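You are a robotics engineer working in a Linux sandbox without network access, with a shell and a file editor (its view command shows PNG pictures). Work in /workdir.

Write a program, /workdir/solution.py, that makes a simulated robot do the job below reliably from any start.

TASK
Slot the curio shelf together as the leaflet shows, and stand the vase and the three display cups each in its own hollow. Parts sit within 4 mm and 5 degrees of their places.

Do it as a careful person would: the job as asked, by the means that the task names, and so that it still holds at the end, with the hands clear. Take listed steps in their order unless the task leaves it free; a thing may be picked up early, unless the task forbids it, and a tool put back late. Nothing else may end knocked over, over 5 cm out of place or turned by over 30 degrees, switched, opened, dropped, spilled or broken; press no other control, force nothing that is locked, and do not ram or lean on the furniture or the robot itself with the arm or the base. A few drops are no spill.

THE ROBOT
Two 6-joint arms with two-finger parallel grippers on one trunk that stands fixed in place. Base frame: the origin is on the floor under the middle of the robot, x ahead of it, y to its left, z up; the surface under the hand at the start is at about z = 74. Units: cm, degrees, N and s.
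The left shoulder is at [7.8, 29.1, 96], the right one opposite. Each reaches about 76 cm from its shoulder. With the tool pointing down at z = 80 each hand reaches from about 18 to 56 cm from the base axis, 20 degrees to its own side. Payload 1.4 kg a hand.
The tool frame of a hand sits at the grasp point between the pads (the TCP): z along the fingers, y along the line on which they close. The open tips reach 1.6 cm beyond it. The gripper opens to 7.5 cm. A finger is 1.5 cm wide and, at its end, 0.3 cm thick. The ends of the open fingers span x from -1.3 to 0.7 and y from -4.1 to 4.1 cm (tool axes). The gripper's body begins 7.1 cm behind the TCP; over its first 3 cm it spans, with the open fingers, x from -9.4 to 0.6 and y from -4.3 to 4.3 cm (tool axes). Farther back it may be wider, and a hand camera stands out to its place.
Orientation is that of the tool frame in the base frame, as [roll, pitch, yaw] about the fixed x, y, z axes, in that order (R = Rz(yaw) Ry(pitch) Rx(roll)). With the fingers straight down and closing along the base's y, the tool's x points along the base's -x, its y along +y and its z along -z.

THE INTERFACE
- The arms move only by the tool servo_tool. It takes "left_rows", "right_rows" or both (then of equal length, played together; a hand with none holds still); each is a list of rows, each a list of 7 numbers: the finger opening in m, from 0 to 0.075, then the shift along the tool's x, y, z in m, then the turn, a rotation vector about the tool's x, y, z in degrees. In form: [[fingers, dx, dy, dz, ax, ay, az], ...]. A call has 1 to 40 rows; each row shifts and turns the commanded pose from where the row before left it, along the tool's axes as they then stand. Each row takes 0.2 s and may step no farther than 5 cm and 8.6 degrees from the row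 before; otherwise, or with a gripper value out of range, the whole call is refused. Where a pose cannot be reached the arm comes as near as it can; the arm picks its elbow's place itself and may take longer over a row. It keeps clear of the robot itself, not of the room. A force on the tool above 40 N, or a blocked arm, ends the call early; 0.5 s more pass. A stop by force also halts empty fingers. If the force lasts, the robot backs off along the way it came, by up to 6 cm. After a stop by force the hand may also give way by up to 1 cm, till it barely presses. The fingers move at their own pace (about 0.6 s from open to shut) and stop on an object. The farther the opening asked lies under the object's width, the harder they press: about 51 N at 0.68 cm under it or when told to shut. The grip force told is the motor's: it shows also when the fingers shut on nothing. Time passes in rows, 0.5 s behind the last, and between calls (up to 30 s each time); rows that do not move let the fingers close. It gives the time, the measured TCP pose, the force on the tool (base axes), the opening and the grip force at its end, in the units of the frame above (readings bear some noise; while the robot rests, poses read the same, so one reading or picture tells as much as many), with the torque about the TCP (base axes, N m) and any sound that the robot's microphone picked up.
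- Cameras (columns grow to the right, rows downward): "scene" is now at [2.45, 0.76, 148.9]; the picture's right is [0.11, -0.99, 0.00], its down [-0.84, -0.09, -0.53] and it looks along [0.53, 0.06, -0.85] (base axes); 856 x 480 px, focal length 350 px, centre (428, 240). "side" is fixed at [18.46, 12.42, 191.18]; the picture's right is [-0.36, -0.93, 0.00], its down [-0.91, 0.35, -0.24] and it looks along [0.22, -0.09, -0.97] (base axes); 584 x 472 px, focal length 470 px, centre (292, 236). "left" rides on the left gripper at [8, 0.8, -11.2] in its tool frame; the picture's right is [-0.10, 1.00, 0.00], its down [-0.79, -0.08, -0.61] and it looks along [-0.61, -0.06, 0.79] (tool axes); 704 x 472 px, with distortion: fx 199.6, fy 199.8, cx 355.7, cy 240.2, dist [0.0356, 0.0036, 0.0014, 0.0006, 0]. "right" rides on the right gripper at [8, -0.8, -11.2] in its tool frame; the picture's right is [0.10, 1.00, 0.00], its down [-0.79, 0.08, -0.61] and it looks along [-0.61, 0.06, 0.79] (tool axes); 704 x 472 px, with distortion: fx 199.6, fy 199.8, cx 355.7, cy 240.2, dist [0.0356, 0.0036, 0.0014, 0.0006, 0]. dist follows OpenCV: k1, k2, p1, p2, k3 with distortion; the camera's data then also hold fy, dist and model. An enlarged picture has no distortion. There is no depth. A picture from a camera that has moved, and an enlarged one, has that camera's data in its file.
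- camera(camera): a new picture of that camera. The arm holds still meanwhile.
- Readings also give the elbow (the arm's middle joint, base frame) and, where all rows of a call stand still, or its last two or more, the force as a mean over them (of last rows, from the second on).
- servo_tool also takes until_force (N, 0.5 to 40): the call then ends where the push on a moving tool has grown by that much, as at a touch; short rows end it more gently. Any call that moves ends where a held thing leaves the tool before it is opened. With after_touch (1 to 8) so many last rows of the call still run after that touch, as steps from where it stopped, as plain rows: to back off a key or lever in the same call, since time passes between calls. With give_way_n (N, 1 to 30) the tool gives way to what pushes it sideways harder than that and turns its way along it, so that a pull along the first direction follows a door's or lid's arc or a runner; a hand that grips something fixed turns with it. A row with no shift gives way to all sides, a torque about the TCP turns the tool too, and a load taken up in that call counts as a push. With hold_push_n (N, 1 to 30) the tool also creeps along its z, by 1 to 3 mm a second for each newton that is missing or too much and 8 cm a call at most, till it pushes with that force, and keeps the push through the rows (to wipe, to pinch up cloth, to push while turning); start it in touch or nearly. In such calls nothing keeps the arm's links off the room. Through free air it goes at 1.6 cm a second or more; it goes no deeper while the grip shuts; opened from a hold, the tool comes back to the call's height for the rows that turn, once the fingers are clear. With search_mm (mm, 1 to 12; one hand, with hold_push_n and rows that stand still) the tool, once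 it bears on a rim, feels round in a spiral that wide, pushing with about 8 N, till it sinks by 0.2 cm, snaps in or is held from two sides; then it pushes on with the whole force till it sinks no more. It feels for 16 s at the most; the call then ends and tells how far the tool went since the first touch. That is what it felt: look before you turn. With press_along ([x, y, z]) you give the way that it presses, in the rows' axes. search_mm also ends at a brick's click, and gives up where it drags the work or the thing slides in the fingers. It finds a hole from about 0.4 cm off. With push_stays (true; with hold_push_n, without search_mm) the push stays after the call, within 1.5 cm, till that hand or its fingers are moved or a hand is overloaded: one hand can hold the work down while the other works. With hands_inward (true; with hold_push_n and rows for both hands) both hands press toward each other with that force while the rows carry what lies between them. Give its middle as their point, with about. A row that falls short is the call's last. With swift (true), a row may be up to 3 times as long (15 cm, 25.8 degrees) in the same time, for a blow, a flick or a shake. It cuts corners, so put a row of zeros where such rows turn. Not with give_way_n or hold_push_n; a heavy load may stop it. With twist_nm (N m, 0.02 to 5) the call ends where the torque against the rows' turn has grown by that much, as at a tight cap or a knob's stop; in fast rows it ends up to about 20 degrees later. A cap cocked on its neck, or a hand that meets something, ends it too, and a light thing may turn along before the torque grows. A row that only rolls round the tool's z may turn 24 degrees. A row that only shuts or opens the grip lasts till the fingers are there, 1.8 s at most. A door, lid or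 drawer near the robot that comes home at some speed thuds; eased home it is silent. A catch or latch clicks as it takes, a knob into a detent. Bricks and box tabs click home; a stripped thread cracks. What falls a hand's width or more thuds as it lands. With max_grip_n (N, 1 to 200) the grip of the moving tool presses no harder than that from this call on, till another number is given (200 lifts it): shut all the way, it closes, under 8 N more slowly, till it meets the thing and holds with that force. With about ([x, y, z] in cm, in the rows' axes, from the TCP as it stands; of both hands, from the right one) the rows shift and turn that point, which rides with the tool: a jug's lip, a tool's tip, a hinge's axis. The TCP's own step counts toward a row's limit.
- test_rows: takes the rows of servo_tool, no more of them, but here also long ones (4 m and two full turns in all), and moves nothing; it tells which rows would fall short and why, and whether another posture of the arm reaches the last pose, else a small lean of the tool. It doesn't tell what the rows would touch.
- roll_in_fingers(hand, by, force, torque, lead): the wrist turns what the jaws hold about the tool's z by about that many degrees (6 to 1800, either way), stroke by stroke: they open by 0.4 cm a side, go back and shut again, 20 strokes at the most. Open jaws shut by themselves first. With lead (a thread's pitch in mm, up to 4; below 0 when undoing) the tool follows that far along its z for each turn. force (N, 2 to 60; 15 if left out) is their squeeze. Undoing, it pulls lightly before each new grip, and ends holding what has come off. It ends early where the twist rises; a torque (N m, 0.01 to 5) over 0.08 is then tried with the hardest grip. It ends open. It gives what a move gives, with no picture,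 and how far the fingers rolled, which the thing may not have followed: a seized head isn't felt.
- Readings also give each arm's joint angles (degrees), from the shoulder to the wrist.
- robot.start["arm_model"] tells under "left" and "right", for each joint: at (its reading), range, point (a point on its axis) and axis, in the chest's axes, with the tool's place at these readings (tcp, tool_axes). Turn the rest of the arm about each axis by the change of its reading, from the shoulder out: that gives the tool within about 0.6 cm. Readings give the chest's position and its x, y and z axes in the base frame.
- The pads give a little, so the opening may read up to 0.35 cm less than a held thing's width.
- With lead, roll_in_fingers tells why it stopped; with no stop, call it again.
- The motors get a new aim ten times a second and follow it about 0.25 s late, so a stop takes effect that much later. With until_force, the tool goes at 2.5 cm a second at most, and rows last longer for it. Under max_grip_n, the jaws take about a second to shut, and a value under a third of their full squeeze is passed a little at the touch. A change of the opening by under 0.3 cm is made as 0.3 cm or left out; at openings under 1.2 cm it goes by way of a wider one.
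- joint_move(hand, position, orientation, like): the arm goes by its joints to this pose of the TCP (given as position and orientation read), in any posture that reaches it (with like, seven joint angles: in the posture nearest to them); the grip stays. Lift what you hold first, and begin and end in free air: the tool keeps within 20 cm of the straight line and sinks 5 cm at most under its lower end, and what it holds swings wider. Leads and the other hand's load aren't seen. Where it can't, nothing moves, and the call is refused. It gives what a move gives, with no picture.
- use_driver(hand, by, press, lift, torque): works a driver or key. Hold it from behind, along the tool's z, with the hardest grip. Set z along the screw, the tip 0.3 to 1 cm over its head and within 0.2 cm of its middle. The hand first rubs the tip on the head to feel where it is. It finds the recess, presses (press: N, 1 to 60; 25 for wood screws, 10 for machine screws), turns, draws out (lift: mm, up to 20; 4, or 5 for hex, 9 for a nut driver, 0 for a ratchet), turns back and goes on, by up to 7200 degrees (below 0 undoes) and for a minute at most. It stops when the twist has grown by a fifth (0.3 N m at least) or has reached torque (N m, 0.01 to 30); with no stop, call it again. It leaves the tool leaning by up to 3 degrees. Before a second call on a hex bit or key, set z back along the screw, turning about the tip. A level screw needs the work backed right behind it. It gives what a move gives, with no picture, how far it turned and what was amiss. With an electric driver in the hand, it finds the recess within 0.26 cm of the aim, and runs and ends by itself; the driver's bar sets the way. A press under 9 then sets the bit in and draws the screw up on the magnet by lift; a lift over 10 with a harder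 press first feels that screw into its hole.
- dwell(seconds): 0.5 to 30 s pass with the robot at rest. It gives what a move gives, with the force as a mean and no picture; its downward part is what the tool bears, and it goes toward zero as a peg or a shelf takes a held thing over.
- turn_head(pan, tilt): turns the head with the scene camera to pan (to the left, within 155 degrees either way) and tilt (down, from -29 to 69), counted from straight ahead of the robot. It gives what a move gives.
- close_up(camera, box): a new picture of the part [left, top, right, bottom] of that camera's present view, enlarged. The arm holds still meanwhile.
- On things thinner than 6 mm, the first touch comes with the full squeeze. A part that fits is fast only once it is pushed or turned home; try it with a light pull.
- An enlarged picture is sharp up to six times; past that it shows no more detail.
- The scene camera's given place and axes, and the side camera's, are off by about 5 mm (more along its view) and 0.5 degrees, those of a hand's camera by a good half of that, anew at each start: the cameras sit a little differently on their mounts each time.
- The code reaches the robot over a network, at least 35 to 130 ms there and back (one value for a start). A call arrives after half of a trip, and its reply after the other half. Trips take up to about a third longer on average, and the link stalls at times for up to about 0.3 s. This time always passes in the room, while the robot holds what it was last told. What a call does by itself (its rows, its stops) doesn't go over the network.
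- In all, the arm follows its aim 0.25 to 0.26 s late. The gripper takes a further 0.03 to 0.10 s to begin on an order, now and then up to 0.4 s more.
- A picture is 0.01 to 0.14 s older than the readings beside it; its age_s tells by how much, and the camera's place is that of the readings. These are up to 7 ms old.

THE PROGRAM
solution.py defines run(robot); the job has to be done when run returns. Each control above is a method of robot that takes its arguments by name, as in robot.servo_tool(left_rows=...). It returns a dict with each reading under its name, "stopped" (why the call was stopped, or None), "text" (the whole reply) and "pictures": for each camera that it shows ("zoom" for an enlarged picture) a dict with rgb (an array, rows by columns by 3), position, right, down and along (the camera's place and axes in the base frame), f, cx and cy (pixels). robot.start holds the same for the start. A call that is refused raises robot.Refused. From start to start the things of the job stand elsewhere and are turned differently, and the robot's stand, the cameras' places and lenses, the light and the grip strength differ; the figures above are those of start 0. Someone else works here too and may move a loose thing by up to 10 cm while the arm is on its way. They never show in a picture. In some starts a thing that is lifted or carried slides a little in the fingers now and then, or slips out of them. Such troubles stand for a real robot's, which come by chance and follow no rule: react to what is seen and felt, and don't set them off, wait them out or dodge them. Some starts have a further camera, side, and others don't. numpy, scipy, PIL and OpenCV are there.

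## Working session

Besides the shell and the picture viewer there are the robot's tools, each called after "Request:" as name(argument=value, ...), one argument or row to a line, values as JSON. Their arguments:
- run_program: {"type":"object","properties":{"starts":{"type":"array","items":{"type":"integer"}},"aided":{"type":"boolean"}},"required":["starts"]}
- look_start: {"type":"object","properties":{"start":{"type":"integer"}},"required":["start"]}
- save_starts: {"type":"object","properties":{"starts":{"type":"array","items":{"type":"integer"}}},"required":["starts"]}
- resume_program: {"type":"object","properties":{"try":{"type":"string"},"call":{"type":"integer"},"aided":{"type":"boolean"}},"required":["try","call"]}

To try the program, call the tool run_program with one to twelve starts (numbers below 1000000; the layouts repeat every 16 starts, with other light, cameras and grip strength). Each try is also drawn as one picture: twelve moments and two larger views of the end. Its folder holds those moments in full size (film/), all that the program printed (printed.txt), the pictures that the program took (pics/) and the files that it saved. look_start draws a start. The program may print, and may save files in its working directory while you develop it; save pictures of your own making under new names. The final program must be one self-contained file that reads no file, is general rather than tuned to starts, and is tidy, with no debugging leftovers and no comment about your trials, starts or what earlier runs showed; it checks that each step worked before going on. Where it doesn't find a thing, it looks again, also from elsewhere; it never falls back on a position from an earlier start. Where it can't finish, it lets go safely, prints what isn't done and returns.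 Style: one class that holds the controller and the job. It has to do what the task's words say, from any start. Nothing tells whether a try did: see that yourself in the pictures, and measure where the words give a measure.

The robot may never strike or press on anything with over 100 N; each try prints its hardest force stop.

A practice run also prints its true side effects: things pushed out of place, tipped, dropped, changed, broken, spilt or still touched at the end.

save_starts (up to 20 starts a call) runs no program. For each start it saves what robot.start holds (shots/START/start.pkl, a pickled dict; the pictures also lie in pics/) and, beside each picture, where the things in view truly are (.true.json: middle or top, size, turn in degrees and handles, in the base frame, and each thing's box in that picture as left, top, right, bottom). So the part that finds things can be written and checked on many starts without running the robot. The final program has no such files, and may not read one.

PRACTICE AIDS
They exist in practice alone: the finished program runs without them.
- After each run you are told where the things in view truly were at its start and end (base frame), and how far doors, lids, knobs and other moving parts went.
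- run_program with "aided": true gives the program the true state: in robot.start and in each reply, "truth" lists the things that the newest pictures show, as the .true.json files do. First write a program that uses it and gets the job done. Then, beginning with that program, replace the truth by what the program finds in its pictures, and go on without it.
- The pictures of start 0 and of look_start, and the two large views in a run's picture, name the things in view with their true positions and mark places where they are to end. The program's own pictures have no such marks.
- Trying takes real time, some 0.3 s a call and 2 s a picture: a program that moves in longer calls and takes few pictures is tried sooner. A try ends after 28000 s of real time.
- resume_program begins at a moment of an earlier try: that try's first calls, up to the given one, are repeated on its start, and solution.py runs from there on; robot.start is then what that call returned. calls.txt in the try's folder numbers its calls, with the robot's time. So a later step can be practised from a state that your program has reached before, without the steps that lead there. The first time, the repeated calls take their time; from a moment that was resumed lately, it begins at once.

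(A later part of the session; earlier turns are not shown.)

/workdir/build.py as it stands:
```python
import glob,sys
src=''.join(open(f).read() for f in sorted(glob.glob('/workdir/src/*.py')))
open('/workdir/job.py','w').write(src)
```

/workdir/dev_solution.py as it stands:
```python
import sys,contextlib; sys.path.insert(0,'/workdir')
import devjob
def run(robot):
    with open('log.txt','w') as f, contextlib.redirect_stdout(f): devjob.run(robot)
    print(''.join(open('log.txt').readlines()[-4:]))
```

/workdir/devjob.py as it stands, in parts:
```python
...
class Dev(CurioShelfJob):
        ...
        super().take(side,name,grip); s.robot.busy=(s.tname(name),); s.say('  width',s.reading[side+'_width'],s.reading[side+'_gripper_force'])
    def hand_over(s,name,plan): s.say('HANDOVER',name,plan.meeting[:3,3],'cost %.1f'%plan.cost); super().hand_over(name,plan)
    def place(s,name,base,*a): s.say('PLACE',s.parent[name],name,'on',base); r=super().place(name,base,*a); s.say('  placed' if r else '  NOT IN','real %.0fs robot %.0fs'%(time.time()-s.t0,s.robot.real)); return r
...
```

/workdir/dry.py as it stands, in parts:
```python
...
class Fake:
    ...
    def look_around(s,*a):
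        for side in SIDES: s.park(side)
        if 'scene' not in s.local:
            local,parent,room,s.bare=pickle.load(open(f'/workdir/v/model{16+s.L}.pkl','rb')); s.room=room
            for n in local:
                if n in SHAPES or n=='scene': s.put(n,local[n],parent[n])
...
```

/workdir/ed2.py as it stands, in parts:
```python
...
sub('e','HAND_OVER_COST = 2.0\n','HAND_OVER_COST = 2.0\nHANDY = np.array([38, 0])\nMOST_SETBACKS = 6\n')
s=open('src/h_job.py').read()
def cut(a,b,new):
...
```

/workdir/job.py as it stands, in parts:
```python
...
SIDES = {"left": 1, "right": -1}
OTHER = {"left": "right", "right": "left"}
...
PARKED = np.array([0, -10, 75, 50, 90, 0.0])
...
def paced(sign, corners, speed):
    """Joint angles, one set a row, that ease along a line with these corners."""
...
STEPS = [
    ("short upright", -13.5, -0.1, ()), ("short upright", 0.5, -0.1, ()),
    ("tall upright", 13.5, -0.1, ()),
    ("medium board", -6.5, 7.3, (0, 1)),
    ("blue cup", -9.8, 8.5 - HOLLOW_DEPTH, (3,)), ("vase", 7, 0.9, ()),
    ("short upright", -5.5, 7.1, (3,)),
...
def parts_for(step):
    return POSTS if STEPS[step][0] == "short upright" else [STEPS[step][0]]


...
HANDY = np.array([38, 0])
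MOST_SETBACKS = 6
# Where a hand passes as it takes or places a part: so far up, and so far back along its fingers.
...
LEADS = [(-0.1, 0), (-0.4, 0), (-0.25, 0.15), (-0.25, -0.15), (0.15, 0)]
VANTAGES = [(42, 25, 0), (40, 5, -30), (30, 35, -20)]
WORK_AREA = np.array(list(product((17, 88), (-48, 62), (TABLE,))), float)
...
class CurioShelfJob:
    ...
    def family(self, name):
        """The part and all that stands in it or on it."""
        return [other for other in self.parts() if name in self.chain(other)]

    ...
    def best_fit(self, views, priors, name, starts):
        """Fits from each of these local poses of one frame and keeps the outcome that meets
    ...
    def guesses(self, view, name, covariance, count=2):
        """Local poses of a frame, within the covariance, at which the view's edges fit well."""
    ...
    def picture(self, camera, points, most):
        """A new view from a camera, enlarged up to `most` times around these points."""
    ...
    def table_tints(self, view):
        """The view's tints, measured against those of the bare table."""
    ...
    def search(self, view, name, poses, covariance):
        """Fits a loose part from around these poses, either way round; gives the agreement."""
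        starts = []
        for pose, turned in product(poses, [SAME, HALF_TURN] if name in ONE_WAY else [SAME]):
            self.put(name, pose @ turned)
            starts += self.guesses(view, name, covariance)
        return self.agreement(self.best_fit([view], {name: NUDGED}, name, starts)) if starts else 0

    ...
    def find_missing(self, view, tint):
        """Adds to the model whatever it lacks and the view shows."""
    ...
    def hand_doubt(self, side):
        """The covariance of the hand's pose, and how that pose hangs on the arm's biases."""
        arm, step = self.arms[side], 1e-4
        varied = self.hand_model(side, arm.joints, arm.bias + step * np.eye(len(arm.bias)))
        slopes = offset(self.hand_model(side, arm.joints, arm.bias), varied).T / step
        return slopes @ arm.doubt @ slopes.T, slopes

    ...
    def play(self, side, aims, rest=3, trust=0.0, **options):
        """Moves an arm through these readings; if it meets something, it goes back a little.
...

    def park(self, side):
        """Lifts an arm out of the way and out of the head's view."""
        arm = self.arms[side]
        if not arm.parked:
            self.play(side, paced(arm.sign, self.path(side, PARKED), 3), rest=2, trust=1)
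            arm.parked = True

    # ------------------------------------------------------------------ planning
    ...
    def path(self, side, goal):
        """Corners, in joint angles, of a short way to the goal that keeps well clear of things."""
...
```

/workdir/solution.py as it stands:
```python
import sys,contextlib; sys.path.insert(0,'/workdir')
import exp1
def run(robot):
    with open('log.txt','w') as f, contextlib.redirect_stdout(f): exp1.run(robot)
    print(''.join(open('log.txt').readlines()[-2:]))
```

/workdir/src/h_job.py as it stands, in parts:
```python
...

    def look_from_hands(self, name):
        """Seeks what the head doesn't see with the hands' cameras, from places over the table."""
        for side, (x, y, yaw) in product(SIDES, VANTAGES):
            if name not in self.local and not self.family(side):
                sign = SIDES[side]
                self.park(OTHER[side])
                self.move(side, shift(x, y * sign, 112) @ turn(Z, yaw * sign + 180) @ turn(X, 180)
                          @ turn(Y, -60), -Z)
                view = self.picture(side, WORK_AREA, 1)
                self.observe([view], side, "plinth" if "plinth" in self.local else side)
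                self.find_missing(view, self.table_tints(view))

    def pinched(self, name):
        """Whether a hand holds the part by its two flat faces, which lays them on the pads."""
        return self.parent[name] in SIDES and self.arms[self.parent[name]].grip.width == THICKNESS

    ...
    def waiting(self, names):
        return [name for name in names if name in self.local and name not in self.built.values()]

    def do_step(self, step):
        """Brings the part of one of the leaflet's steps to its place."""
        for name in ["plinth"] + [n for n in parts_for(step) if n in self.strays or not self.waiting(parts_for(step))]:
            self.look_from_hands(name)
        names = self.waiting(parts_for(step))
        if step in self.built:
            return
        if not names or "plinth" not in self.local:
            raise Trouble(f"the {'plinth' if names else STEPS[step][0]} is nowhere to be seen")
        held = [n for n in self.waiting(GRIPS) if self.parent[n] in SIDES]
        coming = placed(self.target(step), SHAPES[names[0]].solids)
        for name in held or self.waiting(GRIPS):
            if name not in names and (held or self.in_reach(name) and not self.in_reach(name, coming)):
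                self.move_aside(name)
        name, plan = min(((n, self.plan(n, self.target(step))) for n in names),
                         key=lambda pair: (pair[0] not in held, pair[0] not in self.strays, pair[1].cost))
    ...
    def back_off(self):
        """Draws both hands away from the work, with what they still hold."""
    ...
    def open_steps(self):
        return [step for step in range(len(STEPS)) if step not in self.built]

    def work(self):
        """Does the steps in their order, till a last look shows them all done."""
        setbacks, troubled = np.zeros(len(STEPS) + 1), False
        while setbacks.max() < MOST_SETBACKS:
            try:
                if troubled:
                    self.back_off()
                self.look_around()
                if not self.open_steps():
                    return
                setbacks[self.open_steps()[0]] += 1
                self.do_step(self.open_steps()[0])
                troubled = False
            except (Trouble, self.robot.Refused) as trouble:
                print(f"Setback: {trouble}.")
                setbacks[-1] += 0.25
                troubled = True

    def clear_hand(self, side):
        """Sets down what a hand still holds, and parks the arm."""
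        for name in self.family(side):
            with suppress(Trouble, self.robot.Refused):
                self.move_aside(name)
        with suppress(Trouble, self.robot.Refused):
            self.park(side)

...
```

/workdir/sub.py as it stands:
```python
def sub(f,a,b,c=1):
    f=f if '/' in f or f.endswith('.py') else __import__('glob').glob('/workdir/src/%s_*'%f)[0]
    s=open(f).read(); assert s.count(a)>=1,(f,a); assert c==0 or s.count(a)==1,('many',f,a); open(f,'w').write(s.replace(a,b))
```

```bash
cd /workdir && cat > ed3.py <<'E'
from sub import sub
s=open('src/h_job.py').read()
def cut(a,b,new):
    global s
    i=s.index(a); k=s.index(b,i) if b else len(s); s=s[:i]+new+s[k:]
cut('    def look_from_hands(self','    def pinched(self','''    def look_from_hands(self, names):
        """Seeks those of these parts that the head doesn't see with the hands' cameras."""
        for side, joints in product(SIDES, VANTAGES):
            if set(names) - set(self.local) and not self.family(side):
                self.park(OTHER[side])
                self.travel(side, joints)
                view, doubt = self.picture(side, WORK_AREA, 1), self.hand_doubt(side)[0]
                self.best_fit([view], {side: doubt}, side,
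                              [self.local[side]] + self.guesses(view, side, 2 * doubt))
                self.find_missing(view, self.table_tints(view))

''')
cut('        for name in ["plinth"] + [n for n in parts_for','        if not names or','''        self.look_from_hands(["plinth", *parts_for(step)])
        if step in self.built:
            return
        names = self.waiting(parts_for(step))
''')
cut('    def work(self','    def clear_hand','''    def work(self):
        """Does the steps in their order, till a last look shows them all done."""
        tries, troubled = np.zeros(len(STEPS)), False
        for _ in range(3 * len(STEPS)):
            try:
                if troubled:
                    self.back_off()
                self.look_around()
                if not self.open_steps() or tries[self.open_steps()[0]] == MOST_TRIES:
                    return
                tries[self.open_steps()[0]] += 1
                self.do_step(self.open_steps()[0])
                troubled = False
            except (Trouble, self.robot.Refused) as trouble:
                print(f"Setback: {trouble}.")
                troubled = True

''')
open('src/h_job.py','w').write(s)
sub('e','MOST_SETBACKS = 6','MOST_TRIES = 7')
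sub('e','VANTAGES = [(42, 25, 0), (40, 5, -30), (30, 35, -20)]','VANTAGES = np.array([(10, 10, 68, 82, 90, -35), (45, -20, 100, 82, 90, 0), (10, -20, 100, 82, 90, 35.0)])')
sub('f','''    def park(self, side):
        """Lifts an arm out of the way and out of the head's view."""
        arm = self.arms[side]
        if not arm.parked:
            self.play(side, paced(arm.sign, self.path(side, PARKED), 3), rest=2, trust=1)
            arm.parked = True
''','''    def travel(self, side, joints):
        self.play(side, paced(SIDES[side], self.path(side, joints), 3), trust=1)

    def park(self, side):
        """Lifts an arm out of the way and out of the head's view."""
        if not self.arms[side].parked:
            self.travel(side, PARKED)
            self.arms[side].parked = True
''')
E
python ed3.py && OMP_NUM_THREADS=1 python dry.py 1 11 2>&1 | cut -c1-300 && OMP_NUM_THREADS=1 python ts.py 16 21 2>&1 | cut -c1-300; cat ev.py; cat sl.py
```

```text
1 built 13 calls 186 cpu 36s {'gap': ((0.3), 122, 3, 'yellow cup', '12/16', [57.5, 3.3, 91.5], ['lower', 'lower', 'move']), 'cargo': ((1.4), 90, 'short upright 1', '27/40', ['lower', 'lower', 'move'])}
   takes 18 
11 built 13 calls 191 cpu 29s {'gap': ((0.4), 125, 3, 'yellow cup', '12/16', [54.0, 12.6, 91.6], ['lower', 'lower', 'move']), 'cargo': ((1.8), 93, 'short upright 5', '26/39', ['lower', 'lower', 'move'])}
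   takes 19 
16 8s off [-0.73  0.18] wall 59.2 missing [] bad [] l0.00 p0.93 l0.94 m0.93 s0.92 r0.73 s0.74 s0.79 s0.79 s0.75 s0.79 t0.75 b0.80 y0.83 r0.80 v0.74
21 8s off [0.47 0.08] wall 49.2 missing [] bad [] l0.00 p0.91 l0.94 m0.93 s0.92 r0.85 s0.77 s0.82 s0.75 s0.69 s0.69 t0.78 b0.75 y0.81 r0.76 v0.86
"""events: python ev.py RUN [from to]"""
import sys,glob,re
for d in sorted(glob.glob('/workdir/runs/%s*'%sys.argv[1])):
    print('==',d.split('/')[-1]); n=0; out=[]
    for l in open(d+'/log.txt'):
        m=re.match(r'\[(\d+) ',l); n=int(m[1]) if m else n
        if len(sys.argv)>2 and not int(sys.argv[2])<=n<=int(sys.argv[3]): continue
        if re.search(r'look |miss \d|width|placed;|SURVEY \d+s missing \[\] built \d+ off \{\}',l): continue
        l=re.sub(r'^\[(\d+) \d+s\]',r'\1',l.strip()); l=re.sub(r' +',' ',l); l=re.sub(r' at \[.*?\] q',' q',l); l=l.replace('short upright ','u').replace(' on plinth','').replace('. ',' ').replace('[ ','[')
        l=l.replace('TAKE left','T L').replace('TAKE right','T R').replace('PLACE left','P L').replace('PLACE right','P R')
        out.append(('\n' if l.startswith(('Setback','!!','**','Trace')) else '')+l[:260])
    print('; '.join(out))
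"""compact log: python sl.py RUN from to"""
import sys,glob,re
L=open(glob.glob('/workdir/runs/%s*'%sys.argv[1])[0]+'/log.txt').read().replace('\n        miss',' | miss').split('\n'); on=False
for l in L:
    m=re.match(r'\[(\d+) ',l)
    if m: on=int(sys.argv[2])<=int(m[1])<=int(sys.argv[3])
    if on:
        l=re.sub(r'^\[(\d+) \d+s\]',r'\1',l); l=re.sub(r' +',' ',l); l=re.sub(r'(?<![\d])0\.','.',l).replace('[ ','[').replace(' ]',']')
        l=re.sub(r'look (\w) [a-z ]+\d? ag',r'\1',l); print(l[:230])
```

```bash
cd /workdir && python build.py && cp dev_solution.py solution.py
```

```text
(no output)
```

Request:
run_program(
  starts=[32,36,39,41,43,44,33,46],
  aided=true,
)

```text
start 32: the program ran to its end; ended at 1115 s after 554 calls; force stops 0; side effects: none; picture: runs/021_start32/film.png
truly, at the start (base frame, cm): shelf plinth middle [55.1, 16.6, 75.3], turned -93.0 degrees; short upright middle [44.3, -11.9, 79.0], turned -84.0 degrees; short upright middle [44.9, -17.8, 79.0], turned -84.0 degrees; short upright middle [45.5, -23.8, 79.0], turned -84.0 degrees; short upright middle [53.9, -10.9, 79.0], turned -84.0 degrees; short upright middle [54.5, -16.9, 79.0], turned -84.0 degrees; tall upright middle [55.1, -22.8, 82.6], turned -84.0 degrees; medium shelf board middle [31.5, 29.3, 74.6], turned -85.0 degrees; display cup middle [50.7, 42.1, 75.5], turned 132.0 degrees; long shelf board middle [41.9, 14.9, 74.6], turned -97.0 degrees; display cup middle [66.2, 53.4, 75.5], turned 97.0 degrees; short shelf board middle [32.9, -7.0, 74.6], turned -66.0 degrees; display cup middle [40.0, 46.5, 75.5], turned 42.0 degrees; bud vase middle [64.1, 42.1, 78.8], turned 5.0 degrees; notched bearer middle [46.5, -47.2, 75.0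], turned 0.0 degrees; drip pan middle [46.5, -36.5, 75.1], turned 0.0 degrees
truly, at the end (base frame, cm): shelf plinth middle [55.1, 16.6, 75.3], turned -93.0 degrees; short upright middle [55.8, 30.0, 79.6], turned -93.0 degrees; short upright middle [55.4, 22.0, 86.8], turned -93.0 degrees; short upright middle [55.2, 17.8, 94.0], turned -92.0 degrees; short upright middle [55.1, 16.1, 79.6], turned -93.0 degrees; short upright middle [54.7, 7.8, 94.0], turned 88.0 degrees; tall upright middle [54.5, 3.1, 83.2], turned -93.0 degrees; medium shelf board middle [55.4, 23.0, 83.2], turned -93.0 degrees; display cup middle [55.5, 26.4, 85.0], turned 100.0 degrees; long shelf board middle [54.9, 12.6, 90.4], turned -93.0 degrees; display cup middle [55.0, 12.7, 92.2], turned 38.0 degrees; short shelf board middle [54.9, 12.8, 97.6], turned -92.0 degrees; display cup middle [54.9, 12.7, 99.4], turned -57.0 degrees; bud vase middle [54.8, 9.4, 81.0], turned -28.0 degrees
Setback: the vase is out of reach.
[554 1102s] SURVEY 1s missing [] built 12 off {}
Not in place: vase
[554 1102s] END real 1791s

start 36: the program ran to its end; ended at 437 s after 232 calls; force stops 0; side effects: none; picture: runs/021_start36/film.png
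truly, at the start (base frame, cm): shelf plinth middle [60.1, 18.4, 75.3], turned 92.0 degrees; short upright middle [43.8, -10.4, 79.0], turned -83.0 degrees; short upright middle [44.5, -16.4, 79.0], turned -83.0 degrees; short upright middle [45.1, -22.3, 79.0], turned -83.0 degrees; short upright middle [53.3, -9.3, 79.0], turned -83.0 degrees; short upright middle [54.0, -15.3, 79.0], turned -83.0 degrees; tall upright middle [54.7, -21.3, 82.6], turned -83.0 degrees; medium shelf board middle [38.5, 28.9, 74.6], turned -91.0 degrees; display cup middle [35.3, 46.6, 75.5], turned 167.0 degrees; long shelf board middle [48.0, 20.8, 74.6], turned -97.0 degrees; display cup middle [53.2, 51.9, 75.5], turned 99.0 degrees; short shelf board middle [42.3, 1.6, 74.6], turned 166.0 degrees; display cup middle [51.5, 43.9, 75.5], turned 75.0 degrees; bud vase middle [81.2, 45.4, 78.8], turned 18.0 degrees; notched bearer middle [51.5, -47.2, 75.0], turned 0.0 degrees; drip pan middle [51.5, -36.5, 75.1], turned 0.0 degrees
truly, at the end (base frame, cm): shelf plinth middle [60.1, 18.4, 75.3], turned 92.0 degrees; short upright middle [60.7, 5.0, 79.6], turned -87.0 degrees; short upright middle [44.4, -16.3, 79.0], turned -83.0 degrees; short upright middle [45.2, -22.3, 79.0], turned -83.0 degrees; short upright middle [60.1, 19.0, 79.6], turned -88.0 degrees; short upright middle [53.9, -15.1, 79.0], turned -83.0 degrees; tall upright middle [59.6, 31.9, 83.2], turned -87.0 degrees; medium shelf board middle [60.3, 12.0, 83.2], turned 93.0 degrees; display cup middle [60.6, 8.7, 85.0], turned 60.0 degrees; long shelf board middle [48.0, 20.8, 74.6], turned -97.0 degrees; display cup middle [53.2, 51.9, 75.5], turned 99.0 degrees; short shelf board middle [42.3, 1.6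, 74.6], turned 166.0 degrees; display cup middle [51.5, 43.9, 75.5], turned 75.0 degrees; bud vase middle [81.2, 45.4, 78.8], turned 18.0 degrees
Setback: the vase is out of reach.
[232 424s] SURVEY 1s missing [] built 5 off {}
Not in place: vase, short upright, long board, yellow cup, short upright, short upright, short board, red cup
[232 424s] END real 730s

start 39: the program ran to its end; ended at 932 s after 476 calls; force stops 0; side effects: none; picture: runs/021_start39/film.png
truly, at the start (base frame, cm): shelf plinth middle [56.7, -2.1, 75.3], turned -77.0 degrees; short upright middle [43.5, -26.5, 79.0], turned -98.0 degrees; short upright middle [42.7, -32.4, 79.0], turned -98.0 degrees; short upright middle [41.9, -38.3, 79.0], turned -98.0 degrees; short upright middle [53.0, -27.7, 79.0], turned -98.0 degrees; short upright middle [52.2, -33.7, 79.0], turned -98.0 degrees; tall upright middle [51.4, -39.6, 82.6], turned -98.0 degrees; medium shelf board middle [30.8, 9.2, 74.6], turned -93.0 degrees; display cup middle [38.8, 23.6, 75.5], turned -150.0 degrees; long shelf board middle [40.0, 3.7, 74.6], turned -87.0 degrees; display cup middle [32.8, 33.2, 75.5], turned -109.0 degrees; short shelf board middle [29.0, -13.8, 74.6], turned 91.0 degrees; display cup middle [61.1, 27.8, 75.5], turned 41.0 degrees; bud vase middle [48.0, 24.6, 78.8], turned 24.0 degrees; slotted block middle [47.5, -33.0, 75.0], turned -98.0 degrees; drip pan middle [46.5, -51.5, 75.1], turned 0.0 degrees
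truly, at the end (base frame, cm): shelf plinth middle [56.7, -2.1, 75.3], turned -77.0 degrees; short upright middle [53.6, 11.0, 79.6], turned -76.0 degrees; short upright middle [56.5, -0.9, 94.0], turned -77.0 degrees; short upright middle [55.5, 3.2, 86.8], turned -77.0 degrees; short upright middle [56.9, -2.6, 79.6], turned -77.0 degrees; short upright middle [58.8, -10.7, 94.0], turned -77.0 degrees; tall upright middle [59.9, -15.3, 83.2], turned -76.0 degrees; medium shelf board middle [55.2, 4.2, 83.2], turned -76.0 degrees; display cup middle [54.5, 7.4, 85.0], turned 149.0 degrees; long shelf board middle [57.7, -6.0, 90.4], turned -77.0 degrees; display cup middle [57.7, -5.8, 92.2], turned -147.0 degrees; short shelf board middle [57.7, -5.8, 97.6], turned -77.0 degrees; display cup middle [57.7, -5.7, 99.4], turned -26.0 degrees; bud vase middle [58.4, -8.9, 81.0], turned -35.0 degrees
        miss 0.06 above [-0.01 -0.01] lean 0.1  at [-0.04  0.04]
[471 926s]   placed real 1489s robot 1326s
[476 931s] SURVEY 1s missing [] built 13 off {}
[476 931s] END real 1496s

start 41: the program ran to its end; ended at 1364 s after 711 calls; force stops 0; side effects: cs cup2 is still touched; picture: runs/021_start41/film.png
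truly, at the start (base frame, cm): shelf plinth middle [62.6, 2.3, 75.3], turned -87.0 degrees; short upright middle [38.5, -26.4, 79.0], turned -93.0 degrees; short upright middle [38.1, -32.4, 79.0], turned -93.0 degrees; short upright middle [37.8, -38.4, 79.0], turned -93.0 degrees; short upright middle [48.0, -26.9, 79.0], turned -93.0 degrees; short upright middle [47.7, -32.9, 79.0], turned -93.0 degrees; tall upright middle [47.4, -38.9, 82.6], turned -93.0 degrees; medium shelf board middle [39.6, 10.1, 74.6], turned -90.0 degrees; display cup middle [61.1, 29.0, 75.5], turned -64.0 degrees; long shelf board middle [49.5, -2.4, 74.6], turned -78.0 degrees; display cup middle [69.0, 23.7, 75.5], turned 85.0 degrees; short shelf board middle [37.2, -12.1, 74.6], turned -79.0 degrees; display cup middle [72.2, 32.2, 75.5], turned 121.0 degrees; bud vase middle [45.6, 31.3, 78.8], turned -1.0 degrees; slotted block middle [42.9, -32.7, 75.0], turned -93.0 degrees
truly, at the end (base frame, cm): shelf plinth middle [62.6, 2.3, 75.3], turned -87.0 degrees; short upright middle [62.0, 15.8, 79.6], turned -87.0 degrees; short upright middle [62.4, 7.8, 86.8], turned -87.0 degrees; short upright middle [62.6, 3.5, 94.0], turned -87.0 degrees; short upright middle [62.7, 1.8, 79.6], turned -87.0 degrees; short upright middle [63.1, -6.5, 94.0], turned -87.0 degrees; tall upright middle [63.3, -11.2, 83.2], turned -87.0 degrees; medium shelf board middle [62.3, 8.8, 83.2], turned -87.0 degrees; display cup middle [62.3, 12.0, 85.0], turned -111.0 degrees; long shelf board middle [62.9, -1.7, 90.4], turned -87.0 degrees; display cup middle [62.9, -1.6, 92.2], turned -3.0 degrees; short shelf board middle [62.8, -1.5, 97.6], turned -87.0 degrees; display cup middle [42.5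, 29.7, 122.2], turned 103.0 degrees; bud vase middle [63.1, -4.7, 81.0], turned -69.0 degrees
Setback: there is no free spot for the red cup.
[711 1364s] SURVEY 1s missing [] built 12 off {'red cup': [0.9, 0.6, -0.2]}
Not in place: red cup
[711 1364s] END real 2145s

start 43: the program ran to its end; ended at 973 s after 498 calls; force stops 0; side effects: none; picture: runs/021_start43/film.png
truly, at the start (base frame, cm): shelf plinth middle [53.0, 14.0, 75.3], turned -90.0 degrees; short upright middle [53.1, -11.1, 79.0], turned -94.0 degrees; short upright middle [52.6, -17.1, 79.0], turned -94.0 degrees; short upright middle [52.2, -23.1, 79.0], turned -94.0 degrees; short upright middle [62.7, -11.9, 79.0], turned -94.0 degrees; short upright middle [62.2, -17.8, 79.0], turned -94.0 degrees; tall upright middle [61.8, -23.8, 82.6], turned -94.0 degrees; medium shelf board middle [33.0, 17.1, 74.6], turned -101.0 degrees; display cup middle [42.2, 24.3, 75.5], turned -83.0 degrees; long shelf board middle [64.0, 12.0, 74.6], turned 90.0 degrees; display cup middle [35.7, 51.8, 75.5], turned -35.0 degrees; short shelf board middle [32.8, -5.3, 74.6], turned -76.0 degrees; display cup middle [48.4, 39.4, 75.5], turned 125.0 degrees; bud vase middle [62.4, 43.3, 78.8], turned 124.0 degrees; notched bearer middle [46.5, -47.2, 75.0], turned 0.0 degrees; notched bearer middle [46.5, -51.5, 75.0], turned 0.0 degrees
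truly, at the end (base frame, cm): shelf plinth middle [53.0, 14.0, 75.3], turned -90.0 degrees; short upright middle [53.0, 27.5, 79.6], turned -90.0 degrees; short upright middle [53.0, 13.5, 79.6], turned -90.0 degrees; short upright middle [53.0, 19.5, 86.8], turned -90.0 degrees; short upright middle [52.9, 15.2, 94.0], turned -90.0 degrees; short upright middle [53.0, 5.2, 94.0], turned -90.0 degrees; tall upright middle [53.0, 0.5, 83.2], turned -90.0 degrees; medium shelf board middle [53.0, 20.5, 83.2], turned -90.0 degrees; display cup middle [53.1, 23.8, 85.0], turned -89.0 degrees; long shelf board middle [53.0, 10.0, 90.4], turned -90.0 degrees; display cup middle [53.0, 10.2, 92.2], turned -161.0 degrees; short shelf board middle [53.0, 10.2, 97.6], turned -89.0 degrees; display cup middle [53.1, 10.1, 99.4], turned 59.0 degrees; bud vase middle [53.0, 7.0, 81.0], turned 74.0 degrees
        miss 0.09 above [0.03 0.03] lean 0.2  at [ 0.09 -0.02]
[493 968s]   placed real 1444s robot 1269s
[498 973s] SURVEY 1s missing [] built 13 off {}
[498 973s] END real 1452s

start 44: the program ran to its end; ended at 1171 s after 603 calls; force stops 0; side effects: none; picture: runs/021_start44/film.png
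truly, at the start (base frame, cm): shelf plinth middle [49.4, 7.3, 75.3], turned 93.0 degrees; short upright middle [39.8, -17.5, 79.0], turned -74.0 degrees; short upright middle [41.4, -23.3, 79.0], turned -74.0 degrees; short upright middle [43.1, -29.0, 79.0], turned -74.0 degrees; short upright middle [49.1, -14.9, 79.0], turned -74.0 degrees; short upright middle [50.7, -20.7, 79.0], turned -74.0 degrees; tall upright middle [52.3, -26.5, 82.6], turned -74.0 degrees; medium shelf board middle [22.3, 10.0, 74.6], turned -106.0 degrees; display cup middle [42.0, 29.8, 75.5], turned -32.0 degrees; long shelf board middle [36.0, 3.5, 74.6], turned -91.0 degrees; display cup middle [29.8, 41.4, 75.5], turned -80.0 degrees; short shelf board middle [20.1, -9.2, 74.6], turned -103.0 degrees; display cup middle [48.2, 44.0, 75.5], turned -143.0 degrees; bud vase middle [51.3, 34.1, 78.8], turned 152.0 degrees; slotted block middle [46.1, -22.0, 75.0], turned -74.0 degrees; drip pan middle [36.5, -46.5, 75.1], turned 0.0 degrees
truly, at the end (base frame, cm): shelf plinth middle [49.4, 7.3, 75.3], turned 93.0 degrees; short upright middle [48.9, 15.9, 94.0], turned -87.0 degrees; short upright middle [49.8, 1.7, 86.8], turned -87.0 degrees; short upright middle [49.4, 7.8, 79.6], turned -87.0 degrees; short upright middle [50.2, -6.2, 79.6], turned -87.0 degrees; short upright middle [49.6, 6.0, 94.0], turned -87.0 degrees; tall upright middle [48.6, 20.7, 83.2], turned -87.0 degrees; medium shelf board middle [49.8, 0.8, 83.2], turned 93.0 degrees; display cup middle [50.0, -2.6, 85.0], turned -39.0 degrees; long shelf board middle [49.2, 11.2, 90.4], turned 93.0 degrees; display cup middle [49.3, 11.0, 92.2], turned 169.0 degrees; short shelf board middle [20.1, -9.2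, 74.6], turned -103.0 degrees; display cup middle [48.2, 44.0, 75.5], turned -143.0 degrees; bud vase middle [48.9, 14.4, 81.0], turned 166.0 degrees
Setback: the short board is out of reach.
[603 1162s] SURVEY 1s missing [] built 11 off {}
Not in place: short board, red cup
[603 1162s] END real 1843s

start 33: the program ran to its end; ended at 1040 s after 499 calls; force stops 0; side effects: none; picture: runs/021_start33/film.png
truly, at the start (base frame, cm): shelf plinth middle [56.6, 3.7, 75.3], turned -99.0 degrees; short upright middle [35.7, -18.7, 79.0], turned -91.0 degrees; short upright middle [35.6, -24.7, 79.0], turned -91.0 degrees; short upright middle [35.6, -30.7, 79.0], turned -91.0 degrees; short upright middle [45.3, -18.8, 79.0], turned -91.0 degrees; short upright middle [45.2, -24.8, 79.0], turned -91.0 degrees; tall upright middle [45.2, -30.8, 82.6], turned -91.0 degrees; medium shelf board middle [31.1, 14.6, 74.6], turned -93.0 degrees; display cup middle [31.3, 37.8, 75.5], turned 71.0 degrees; long shelf board middle [40.7, 6.9, 74.6], turned -92.0 degrees; display cup middle [41.1, 35.1, 75.5], turned 78.0 degrees; short shelf board middle [32.5, -6.6, 74.6], turned -89.0 degrees; display cup middle [59.4, 34.4, 75.5], turned -121.0 degrees; bud vase middle [49.6, 30.0, 78.8], turned 106.0 degrees; slotted block middle [40.4, -24.8, 75.0], turned -91.0 degrees; drip pan middle [46.5, -46.5, 75.1], turned 0.0 degrees
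truly, at the end (base frame, cm): shelf plinth middle [56.6, 3.7, 75.3], turned -99.0 degrees; short upright middle [58.7, 17.0, 79.6], turned -99.0 degrees; short upright middle [56.8, 4.8, 94.0], turned -99.0 degrees; short upright middle [57.4, 9.1, 86.8], turned -99.0 degrees; short upright middle [56.5, 3.2, 79.6], turned -99.0 degrees; short upright middle [55.2, -5.0, 94.0], turned -99.0 degrees; tall upright middle [54.4, -9.6, 83.2], turned -99.0 degrees; medium shelf board middle [57.6, 10.1, 83.2], turned -99.0 degrees; display cup middle [58.2, 13.4, 85.0], turned -31.0 degrees; long shelf board middle [56.0, -0.3, 90.4], turned -99.0 degrees; display cup middle [56.1, -0.2, 92.2], turned -6.0 degrees; short shelf board middle [56.0, -0.1, 97.6], turned -99.0 degrees; display cup middle [55.9, -0.1, 99.4], turned -176.0 degrees; bud vase middle [55.5, -3.1, 81.0], turned 104.0 degrees
        miss 0.08 above [0. 0.] lean 0.1  at [ 0.04 -0.06]
[494 1034s]   placed real 1548s robot 1362s
[499 1039s] SURVEY 0s missing [] built 13 off {}
[499 1039s] END real 1554s

start 46: the program ran to its end; ended at 1112 s after 535 calls; force stops 0; side effects: none; picture: runs/021_start46/film.png
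truly, at the start (base frame, cm): shelf plinth middle [50.2, 11.7, 75.3], turned 104.0 degrees; short upright middle [47.8, -10.8, 79.0], turned -96.0 degrees; short upright middle [47.2, -16.8, 79.0], turned -96.0 degrees; short upright middle [46.6, -22.7, 79.0], turned -96.0 degrees; short upright middle [57.3, -11.7, 79.0], turned -96.0 degrees; short upright middle [56.7, -17.7, 79.0], turned -96.0 degrees; tall upright middle [56.2, -23.7, 82.6], turned -96.0 degrees; medium shelf board middle [26.0, 24.9, 74.6], turned -89.0 degrees; display cup middle [25.9, 54.2, 75.5], turned -167.0 degrees; long shelf board middle [48.5, 38.5, 74.6], turned -162.0 degrees; display cup middle [40.3, 50.7, 75.5], turned 106.0 degrees; short shelf board middle [32.7, -1.0, 74.6], turned 57.0 degrees; display cup middle [56.3, 52.3, 75.5], turned 93.0 degrees; bud vase middle [31.0, 40.8, 78.8], turned 22.0 degrees; drip pan middle [41.5, -36.5, 75.1], turned 0.0 degrees; notched bearer middle [41.5, -47.2, 75.0], turned 0.0 degrees
truly, at the end (base frame, cm): shelf plinth middle [50.2, 11.7, 75.3], turned 104.0 degrees; short upright middle [53.4, -1.4, 79.6], turned -76.0 degrees; short upright middle [50.7, 5.4, 85.8], turned -75.0 degrees; short upright middle [46.6, -22.7, 79.0], turned -96.0 degrees; short upright middle [50.0, 12.2, 79.6], turned -76.0 degrees; short upright middle [56.7, -17.6, 79.0], turned -96.0 degrees; tall upright middle [47.0, 24.6, 83.2], turned -75.0 degrees; medium shelf board middle [51.7, 5.4, 83.2], turned 104.0 degrees; display cup middle [52.7, 1.1, 85.3], turned 72.0 degrees; long shelf board middle [49.4, 15.3, 89.3], turned 105.0 degrees; display cup middle [40.3, 50.7, 75.5], turned 106.0 degrees; short shelf board middle [32.7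, -1.0, 74.6], turned 57.0 degrees; display cup middle [56.3, 52.3, 75.5], turned 93.0 degrees; bud vase middle [48.3, 18.4, 81.0], turned 8.0 degrees
Setback: the blue cup is nowhere to be seen.
[535 1112s] SURVEY 2s missing ['short upright 3', 'blue cup'] built 5 off {}
Not in place: blue cup, short upright, long board, yellow cup, short upright, short upright, short board, red cup
[535 1112s] END real 1693s
```

```bash
cd /workdir && cat > ev2.py <<'E'
"""only unusual events: python ev2.py RUN"""
import sys,glob,re
for d in sorted(glob.glob('/workdir/runs/%s*'%sys.argv[1])):
    n=0; out=[]; last=''; prev=None
    for l in open(d+'/log.txt'):
        m=re.match(r'\[(\d+) ',l); n=int(m[1]) if m else n
        if re.search(r'look |miss \d|width|placed real|END',l): continue
        l=re.sub(r'^\[(\d+) \d+s\]','',l.strip()); l=re.sub(r' +',' ',l).strip(); l=l.replace('short upright ','u').replace(' on plinth','').replace('. ',' ').replace('[ ','[').replace("'",'')
        if l.startswith(('TAKE','HANDOVER')) or l.startswith('PLACE') and ' on ' not in l:
            last=re.sub(r' (w|\[).*','',l).replace('TAKE ','T').replace('PLACE ','P').replace('left','L').replace('right','R'); continue
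        l=re.sub(r'SURVEY \d+s','S',l).replace(' missing []','').replace(' off {}','')
        if re.fullmatch(r'S built \d+',l):
            b=int(l.split()[-1]); ok=b==(globals().get('pb',-1))+1 or b==0; pb=b
            if ok: continue
        l=re.sub(r' real \d+s robot \d+s','',l)
        if l==prev: continue
        prev=l; out.append('%d%s %s'%(n,'(%s)'%last if last else '',l[:230])); last=''
    print('==',d.split('start')[-1],'; '.join(out))
E
python ev2.py 021
```

```text
== 32 115(TL medium board) !! call 116 [stopped in row 6 (left hand): the held thing left the tool; the commanded pose is now the measured one] [-10.1, 13.3, 0.0, 136.6, 30.4, 73.0, -92.8] [-0.2, -10.9, 0.0, 74.3, 50.1, 89.9, 0.1]; 115 Setback: the left arm stopped: stopped in row 6 (left hand): the held thing left the tool; the commanded pose is now the measured one.; 123 S built 3; 158(PR medium board) wiggle; 297(PR long board) ** call 299 tall upright at [54.5 3.1 83.2] -93.0 nearest known [53.9 3.1 83.4]; 421(PR u2) NOT IN; 509(TL red cup) ** call 510 display cup at [40.9 46.3 75.5] 37.0 nearest known [40 46.5 75.5]; 530(PL red cup) S built 12; 530 Setback: the vase is out of reach.; 534 S built 12; 534 Setback: the vase is out of reach.; 538 S built 12; 538 Setback: the vase is out of reach.; 542 S built 12; 542 Setback: the vase is out of reach.; 546 S built 12; 546 Setback: the vase is out of reach.; 550 S built 12; 550 Setback: the vase is out of reach.; 554 S built 12; 554 Not in place: vase
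== 33 75(PR u4) wiggle; 332(TL yellow cup) ** call 333 display cup at [41.9 34.7 75.5] 75.0 nearest known [41.1 35.1 75.5]
== 36 156(PR medium board) wiggle; 179(TL blue cup) ** call 180 display cup at [35.9 46.5 75.5] 165.0 nearest known [35.3 46.6 75.5]; 204(PL blue cup) Setback: the vase is out of reach.; 208 S built 5; 208 Setback: the vase is out of reach.; 212 S built 5; 212 Setback: the vase is out of reach.; 216 S built 5; 216 Setback: the vase is out of reach.; 220 S built 5; 220 Setback: the vase is out of reach.; 224 S built 5; 224 Setback: the vase is out of reach.; 228 S built 5; 228 Setback: the vase is out of reach.; 232 S built 5; 232 Not in place: vase, short upright, long board, yellow cup, short upright, short upright, short board, red cup
== 39 39(PR u5) NOT IN; 236(TR long board) ** call 237 long shelf board at [43.1 10.4 74.6] -88.0 nearest known [40 3.7 74.6]; 238 Setback: the long board isnt where it was.; 245 S built 7; 434(PL short board) wiggle
== 41 261(PL u3) wiggle; 265 NOT IN; 357(TL yellow cup) PLACE left yellow cup on None; 379 S built 8; 455(PL u1) wiggle; 491(PR u2) NOT IN; 500(PR u2) wiggle; 504 NOT IN; 562(PR short board) wiggle; 585(TL red cup) PLACE left red cup on None; 602 NOT IN; 602 PLACE left red cup on None; 621 NOT IN; 621 PLACE left red cup on None; 647 NOT IN; 647 Setback: the red cup cant be put down.; 653 S built 12; 653 PLACE left red cup on None; 659 Setback: the plinth isnt where it should be.; 665 S built 12; 665 PLACE left red cup on None; 681 NOT IN; 681 Setback: there is no free spot for the red cup.; 687 S built 12 off {red cup: [0.9, 0.5, -0.2]}; 687 Setback: there is no free spot for the red cup.; 693 S built 12 off {red cup: [0.9, 0.5, -0.3]}; 693 Setback: there is no free spot for the red cup.; 699 S built 12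 off {red cup: [0.9, 0.6, -0.2]}; 699 Setback: there is no free spot for the red cup.; 705 S built 12 off {red cup: [0.9, 0.4, -0.3]}; 705 Setback: there is no free spot for the red cup.; 711 S built 12 off {red cup: [0.9, 0.6, -0.2]}; 711 Not in place: red cup
== 43 85(PR tall upR) wiggle; 106(TL long board) PLACE left long board on None; 124 S built 3; 373(PR u2) NOT IN
== 44 89(PR tall upR) NOT IN; 101(PR tall upR) wiggle; 159(TL medium board) !! call 161 ["left hand out of reach, approached as far as the arm can: row 20 (row 20: the arm would meet the robots body; short by 0.4 cm and 2.0 degrees)", the left forearm leant on something, up to 22 N] [96.0, -18.4, 0.0, 109; 159 !! call 162 [the left forearm leant on something, up to 23 N] [85.2, -16.0, 0.0, 102.3, 77.5, 140.8, -43.1] [40.7, 19.1, 0.0, 67.4, 61.3, 46.0, -81.8]; 159 Setback: the left arm stopped: out of reach.; 159 !! call 164 [the left forearm leant on something, up to 9 N] [94.7, -11.9, 0.0, 92.1, 87.0, 142.4, -26.2] [40.7, 19.1, 0.0, 67.5, 61.2, 46.0, -81.8]; 159 !! call 165 [the left forearm leant on something, up to 9 N] [94.7, -11.8, 0.0, 92.1, 87.0, 142.4, -26.2] [40.7, 21.3, 0.0, 56.5, 68.8, 46.1, -81.5]; 159 !! call 166 [the left forearm leant on something, up to 7 N] [6.4, -9.7, 0.0, 66.3, 51.7, 95.2, -3.4] [40.7, 21.4, 0.0, 56.3, 68.8, 46.1, -81.5]; 171 S built 3; 203(TR medium board) !! call 204 ["left hand out of reach, approached as far as the arm can: row 1 (row 1: the arm cant take that pose from this posture; short by 0.0 cm and 3.0 degrees)"] [43.5, -12.2, 0.0, 144.6, -21.2, 51.6, -46.1] [29.5, -35.4, 0.; 203 Setback: the left arm stopped: out of reach.; 213 S built 3 off {medium board: [0.6, -0.6, -0.1]}; 244(TR medium board) !! call 245 ["left hand out of reach, approached as far as the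 arm can: row 1 (row 1: the arm cant take that pose from this posture; short by 0.0 cm and 3.0 degrees)"] [44.6, -7.1, 0.0, 147.1, -28.6, 60.6, -44.7] [22.8, -24.8, 0.0; 244 Setback: the left arm stopped: out of reach.; 254 S built 3; 279(PL medium board) wiggle; 517(PL u5) ** call 518 long shelf board at [49.2 10.6 90.5] 93.0 nearest known [49 11.4 90.5]; 517 ** call 518 display cup at [49.2 10.4 92.2] 169.0 nearest known [49.1 11.2 92.2]; 521 NOT IN; 575(PL u5) Setback: the short board is out of reach.; 579 S built 11; 579 Setback: the short board is out of reach.; 583 S built 11; 583 Setback: the short board is out of reach.; 587 S built 11; 587 Setback: the short board is out of reach.; 591 S built 11; 591 Setback: the short board is out of reach.; 595 S built 11; 595 Setback: the short board is out of reach.; 599 S built 11; 599 Setback: the short board is out of reach.; 603 S built 11; 603 Not in place: short board, red cup
== 46 94(PR tall upR) wiggle; 98 NOT IN; 110(PR tall upR) wiggle; 224(PL vase) NOT IN; 294(PL long board) wiggle; 301 NOT IN; 307(PL long board) ** call 308 tall upright at [47.2 24.8 83.3] -76.0 nearest known [46.6 24.7 83.5]; 310 wiggle; 317 NOT IN; 329(PL long board) wiggle; 335 ** call 336 uat [51.1 6.9 87.7] -76.0 nearest known [51.5 6.4 86.8]; 336 NOT IN; 336(PL long board) ** call 337 uat [50.7 5.8 86 ] -69.0 nearest known [51.5 6.4 86.8]; 348 wiggle; 355 NOT IN; 364(PL long board) ** call 365 display cup at [52.8 1.2 85.3] 74.0 nearest known [52.5 2.1 85 ]; 368 Setback: the long board doesnt sit right.; 375 S missing [blue cup] built 4 off {u3: [8.8, 18.2, -5.0]}; 385(TL tall upR) ** call 386 long shelf board at [49.4 14.8 92.3] 103.0 nearest known [48.9 15.4 92.5]; 387 Setback: the tall upright isnt in the left hand as it should be.; 387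 ** call 388 long shelf board at [49.4 14.8 95 ] 103.0 nearest known [49.3 15.6 94.6]; 387 ** call 389 long shelf board at [43.7 29.5 111 ] 171.0 nearest known [49.3 15.6 94.6]; 393 S missing [long board, u3, blue cup] built 4; 393(PL tall upR) ** call 394 long shelf board at [43.5 25.1 103.5] 142.0 nearest known [43.7 29.5 111 ]; 393 ** call 395 long shelf board at [48.4 14.1 90.2] 104.0 nearest known [49.2 14.9 90.8]; 403 wiggle; 415 S missing [u3, blue cup] built 5; 415 Setback: the blue cup is nowhere to be seen.; 435 S missing [u3, blue cup] built 5; 435 Setback: the blue cup is nowhere to be seen.; 455 S missing [u3, blue cup] built 5; 455 Setback: the blue cup is nowhere to be seen.; 475 S missing [u3, blue cup] built 5; 475 Setback: the blue cup is nowhere to be seen.; 495 S missing [u3, blue cup] built 5; 495 Setback: the blue cup is nowhere to be seen.; 515 S missing [u3, blue cup] built 5; 515 Setback: the blue cup is nowhere to be seen.; 535 S missing [u3, blue cup] built 5; 535 Not in place: blue cup, short upright, long board, yellow cup, short upright, short upright, short board, red cup
```

```bash
cd /workdir && python sl.py 021_start46 80 122; python sl.py 021_start46 280 375
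```

```text
80 r .81/.83 hand [.03 .01 .02] .2° part [.02 -. -.] .3°
82 r .73/.77 hand [.05 .05 -.06] .2° part [-.01 -.01 -.01] .5°
83 width 1.15 54.7
85 r .84/.89 hand [-.07 .11 -.09] .1° part [-.5 .06 .49] 1.7°
85 PLACE right tall upright on plinth
88 r .88/.90 hand [.03 -.03 -.59] .7° part [.02 -.01 -.05] 1.4° err [.13 -.59 .32] yaw 1.2 | miss .36 above [3.97 3.87] lean 1.8 at [-.32 -.27]
91 r .88/.90 hand [.06 -.02 .06] .4° part [.4 -.01 .06] .7° err [.11 -.52 .36] yaw .7 | miss .08 above [1.77 1.75] lean .5 at [.02 .02]
94 r .87/.89 hand [.03 -.02 .02] .3° part [-.07 . .08] .4° err [.12 -.57 .39] yaw .8 | miss .27 above [.67 .72] lean .8 at [.11 -.14]
94 wiggle
97 r .73/.87 hand [-.29 .11 -.04] .2° part [-.01 -.03 .01] 1.0° err [.07 -.68 .44] yaw -.5 | miss .45 above [.5 .59] lean 1.5 at [.05 -.24]
98 NOT IN real 326s robot 282s
98 PLACE right tall upright on plinth
101 r .88/.88 hand [.16 -.07 -.11] .6° part [.15 .02 -.2] 1.0° err [.05 -.46 .29] yaw .3 | miss 1.06 above [3.85 3.73] lean 2.1 at [-.19 .76]
104 r .87/.89 hand [.04 .01 .18] .1° part [.02 . -.03] .3° err [.11 -.44 .33] yaw .2 | miss .15 above [3.33 3.33] lean .3 at [.02 .12]
107 r .86/.86 hand [-.01 .02 .01] .1° part [.09 .01 -.07] .5° err [.07 -.23 .27] yaw .1 | miss .08 above [1.86 1.89] lean .6 at [-.09 .04]
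110 r .83/.90 hand [.05 -.01 .04] .2° part [.03 .01 -.02] .2° err [.06 -.24 .29] yaw .9 | miss .10 above [.35 .44] lean 1.6 at [.04 .21]
110 wiggle
113 r .87/.91 hand [-.28 .1 -.11] .5° part [-.23 -.02 .19] 1.0° err [.08 -.65 .39] yaw .7 | miss .29 above [.56 .63] lean 1.3 at [.08 -.11]
113 wiggle
116 r .87/.89 hand [-.01 -.01 .02] .1° part [.1 . -.11] .2° err [.07 -.43 .42] yaw .4 | miss .20 above [.48 .56] lean 1.5 at [.05 .02]
120 r .73/.87 hand [.23 -.07 -.3] .3° part [.01 -.02 .02] .1° err [. -.15 .02] yaw .0 | miss .03 above [.02 .02] lean .1 at [.01 -.02]
120 placed real 409s robot 359s
281 l .84/.74 hand [. -.03 -.07] .1° part [-.05 .03 .05] .2°
281 PLACE left long board on plinth
285 l .79/.85 hand [.04 .09 -.19] .2° part [-.01 -.02 -.01] .8° err [.03 -.19 -.1] yaw -.6 | miss .43 above [3.54 3.25] lean 1.3 at [.33 -.2]
288 l .79/.84 hand [-.04 -.05 .02] .2° part [. -. .01] .2° err [.04 -.18 -.08] yaw .1 | miss .18 above [2.06 1.96] lean .4 at [-.1 .13]
291 l .78/.84 hand [-. -.04 .05] .1° part [-. . -.] .1° err [.02 -.17 -.01] yaw -.1 | miss .05 above [1.97 2.01] lean .2 at [-.04 .]
294 l .83/.84 hand [.07 .01 .08] .4° part [.05 -.01 .04] 4.0° err [.05 -.23 -.14] yaw .3 | miss .16 above [1.31 .01] lean 4.1 at [-.04 -.11]
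294 wiggle
297 l .88/.85 hand [-.11 -.14 -.04] .2° part [-. -. .] .0° err [.07 -.19 -.03] yaw .1 | miss .21 above [1.09 .03] lean 3.5 at [-.22 -.02]
297 wiggle
300 l .87/.84 hand [-.08 -.01 .03] .3° part [. . -.] .1° err [.06 -.09 -.09] yaw .0 | miss .26 above [1.02 .] lean 3.3 at [-.28 -.04]
301 NOT IN real 991s robot 886s
301 PLACE left long board on plinth
304 l .83/.86 hand [.09 .14 -.03] .1° part [-.01 .01 -.01] .1° err [. -.13 -.02] yaw .8 | miss .09 above [3.74 3.81] lean .2 at [-.04 .04]
307 l .80/.85 hand [-.01 -.01 -.05] .1° part [. -.01 .01] .1° err [.04 -.19 -.08] yaw -.0 | miss .02 above [2.1 2.14] lean .3 at [-. -.01]
 ** call 308 tall upright at [47.2 24.8 83.3] -76.0 nearest known [46.6 24.7 83.5]
310 l .89/.87 hand [.11 .05 .06] .0° part [.04 .01 .02] 4.1° err [.06 -.22 -.09] yaw .1 | miss .14 above [1.31 .1] lean 4.0 at [.06 -.04]
310 wiggle
313 l .88/.83 hand [-.11 -.1 -.02] .4° part [.01 -.01 .01] .5° err [.1 -.13 -.12] yaw 1.0 | miss .43 above [.99 -.03] lean 3.3 at [-.44 .09]
313 wiggle
316 l .86/.81 hand [-. -.09 -.02] .1° part [-.02 -.01 .01] .8° err [.07 -.18 -.08] yaw .8 | miss .58 above [.69 -.05] lean 2.6 at [-.59 .03]
317 NOT IN real 1061s robot 949s
317 PLACE left long board on plinth
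320 l .66/.80 hand [.19 -.24 -.14] .1° part [.01 .04 -.02] .3° err [-.42 -.3 -.21] yaw .9 | miss .28 above [3.66 3.7] lean .2 at [-.28 .]
323 l .68/.81 hand [-.02 .02 .01] .0° part [.01 -.01 .] .1° err [-.35 -.25 -.22] yaw .8 | miss .14 above [2.11 2.26] lean .5 at [-.13 .03]
326 l .70/.82 hand [-.16 .12 .13] .5° part [-. -.01 -.] .1° err [-.3 -.11 -.01] yaw 1.1 | miss .12 above [2.23 2.15] lean .2 at [.1 .03]
329 l .89/.84 hand [-.1 .23 .12] .3° part [.03 -.01 .01] 2.6° err [.06 -.09 -.] yaw .5 | miss .43 above [1.53 1.26] lean .8 at [. .35]
329 wiggle
332 l .87/.82 hand [.01 -.18 -.01] .4° part [.02 -.03 .02] 2.4° err [.02 -.14 .01] yaw .8 | miss .21 above [1.56 .07] lean 4.9 at [.11 -.11]
332 wiggle
335 l .90/.87 hand [-.03 -.03 -.] .1° part [.01 .01 .] .5° err [-.02 -.12 .02] yaw .8 | miss .17 above [1.26 -.02] lean 4.0 at [-.06 .14]
 ** call 336 short upright at [51.1 6.9 87.7] -76.0 nearest known [51.5 6.4 86.8]
336 NOT IN real 1143s robot 1026s
336 PLACE left long board on plinth
 ** call 337 short upright at [50.7 5.8 86.] -69.0 nearest known [51.5 6.4 86.8]
339 l .87/.79 hand [.1 .25 -.07] .8° part [. -.01 .01] .2° err [.02 -.12 -.03] yaw .5 | miss .13 above [3.65 3.89] lean .7 at [.1 -.02]
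342 l .84/.80 hand [-.1 -.28 .04] .9° part [. .01 -.] .2° err [-.03 -.06 -.04] yaw -.8 | miss .36 above [2.45 2.45] lean 1.6 at [-.25 .15]
345 l .78/.78 hand [-.11 .02 -.02] .2° part [. .02 -.01] .1° err [.01 -.09 -.04] yaw .1 | miss .10 above [2.09 2.03] lean .5 at [.09 .03]
348 l .69/.70 hand [-.51 -.09 .01] .7° part [.03 -.12 .03] 3.2° err [.08 .64 -.17] yaw -.1 | miss .43 above [1.23 .43] lean 3.7 at [-.12 .43]
348 wiggle
351 l .65/.67 hand [.14 . .13] .5° part [.01 .36 -.08] 5.2° err [-.05 .04 .22] yaw -.4 | miss .20 above [1.73 -.68] lean 7.4 at [-.05 -.06]
351 wiggle
354 l .75/.73 hand [.02 -.03 -.11] .3° part [.1 .08 .05] 1.0° err [-.03 -.05 -.02] yaw .2 | miss .18 above [1.33 -1.17] lean 7.9 at [-.15 -.11]
355 NOT IN real 1225s robot 1101s
355 PLACE left long board on plinth
358 l .75/.74 hand [.29 .01 .04] .7° part [-.02 -.2 .03] .3° err [-.06 -.16 .01] yaw -.3 | miss .13 above [4.41 4.01] lean 1.4 at [-.03 -.07]
361 l .74/.74 hand [.03 .03 .01] .1° part [-.02 -.02 -.] .1° err [-. -.09 .03] yaw -.2 | miss .04 above [2.12 2.14] lean .4 at [.03 .]
364 l .78/.76 hand [.02 -.1 .01] .3° part [.05 -.04 -.05] .3° err [-.02 -.08 -.02] yaw -.8 | miss .16 above [.03 .12] lean .3 at [. -.12]
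 ** call 365 display cup at [52.8 1.2 85.3] 74.0 nearest known [52.5 2.1 85.]
368 l .60/.61 hand [.02 .07 .02] .3° part [-.62 -.14 -1.23] 7.2° err [-.03 -.14 -.03] yaw .1 | miss .65 above [-.03 -2.42] lean 7.2 at [-.63 -.16]
Setback: the long board doesn't sit right.
375 SURVEY 2s missing ['blue cup'] built 4 off {'short upright 3': [8.8, 18.2, -5.0]}
375 TAKE left tall upright w 5.8 at [1.35 . .77] q [-18. 47. 103. 37. 28. 81.]
```

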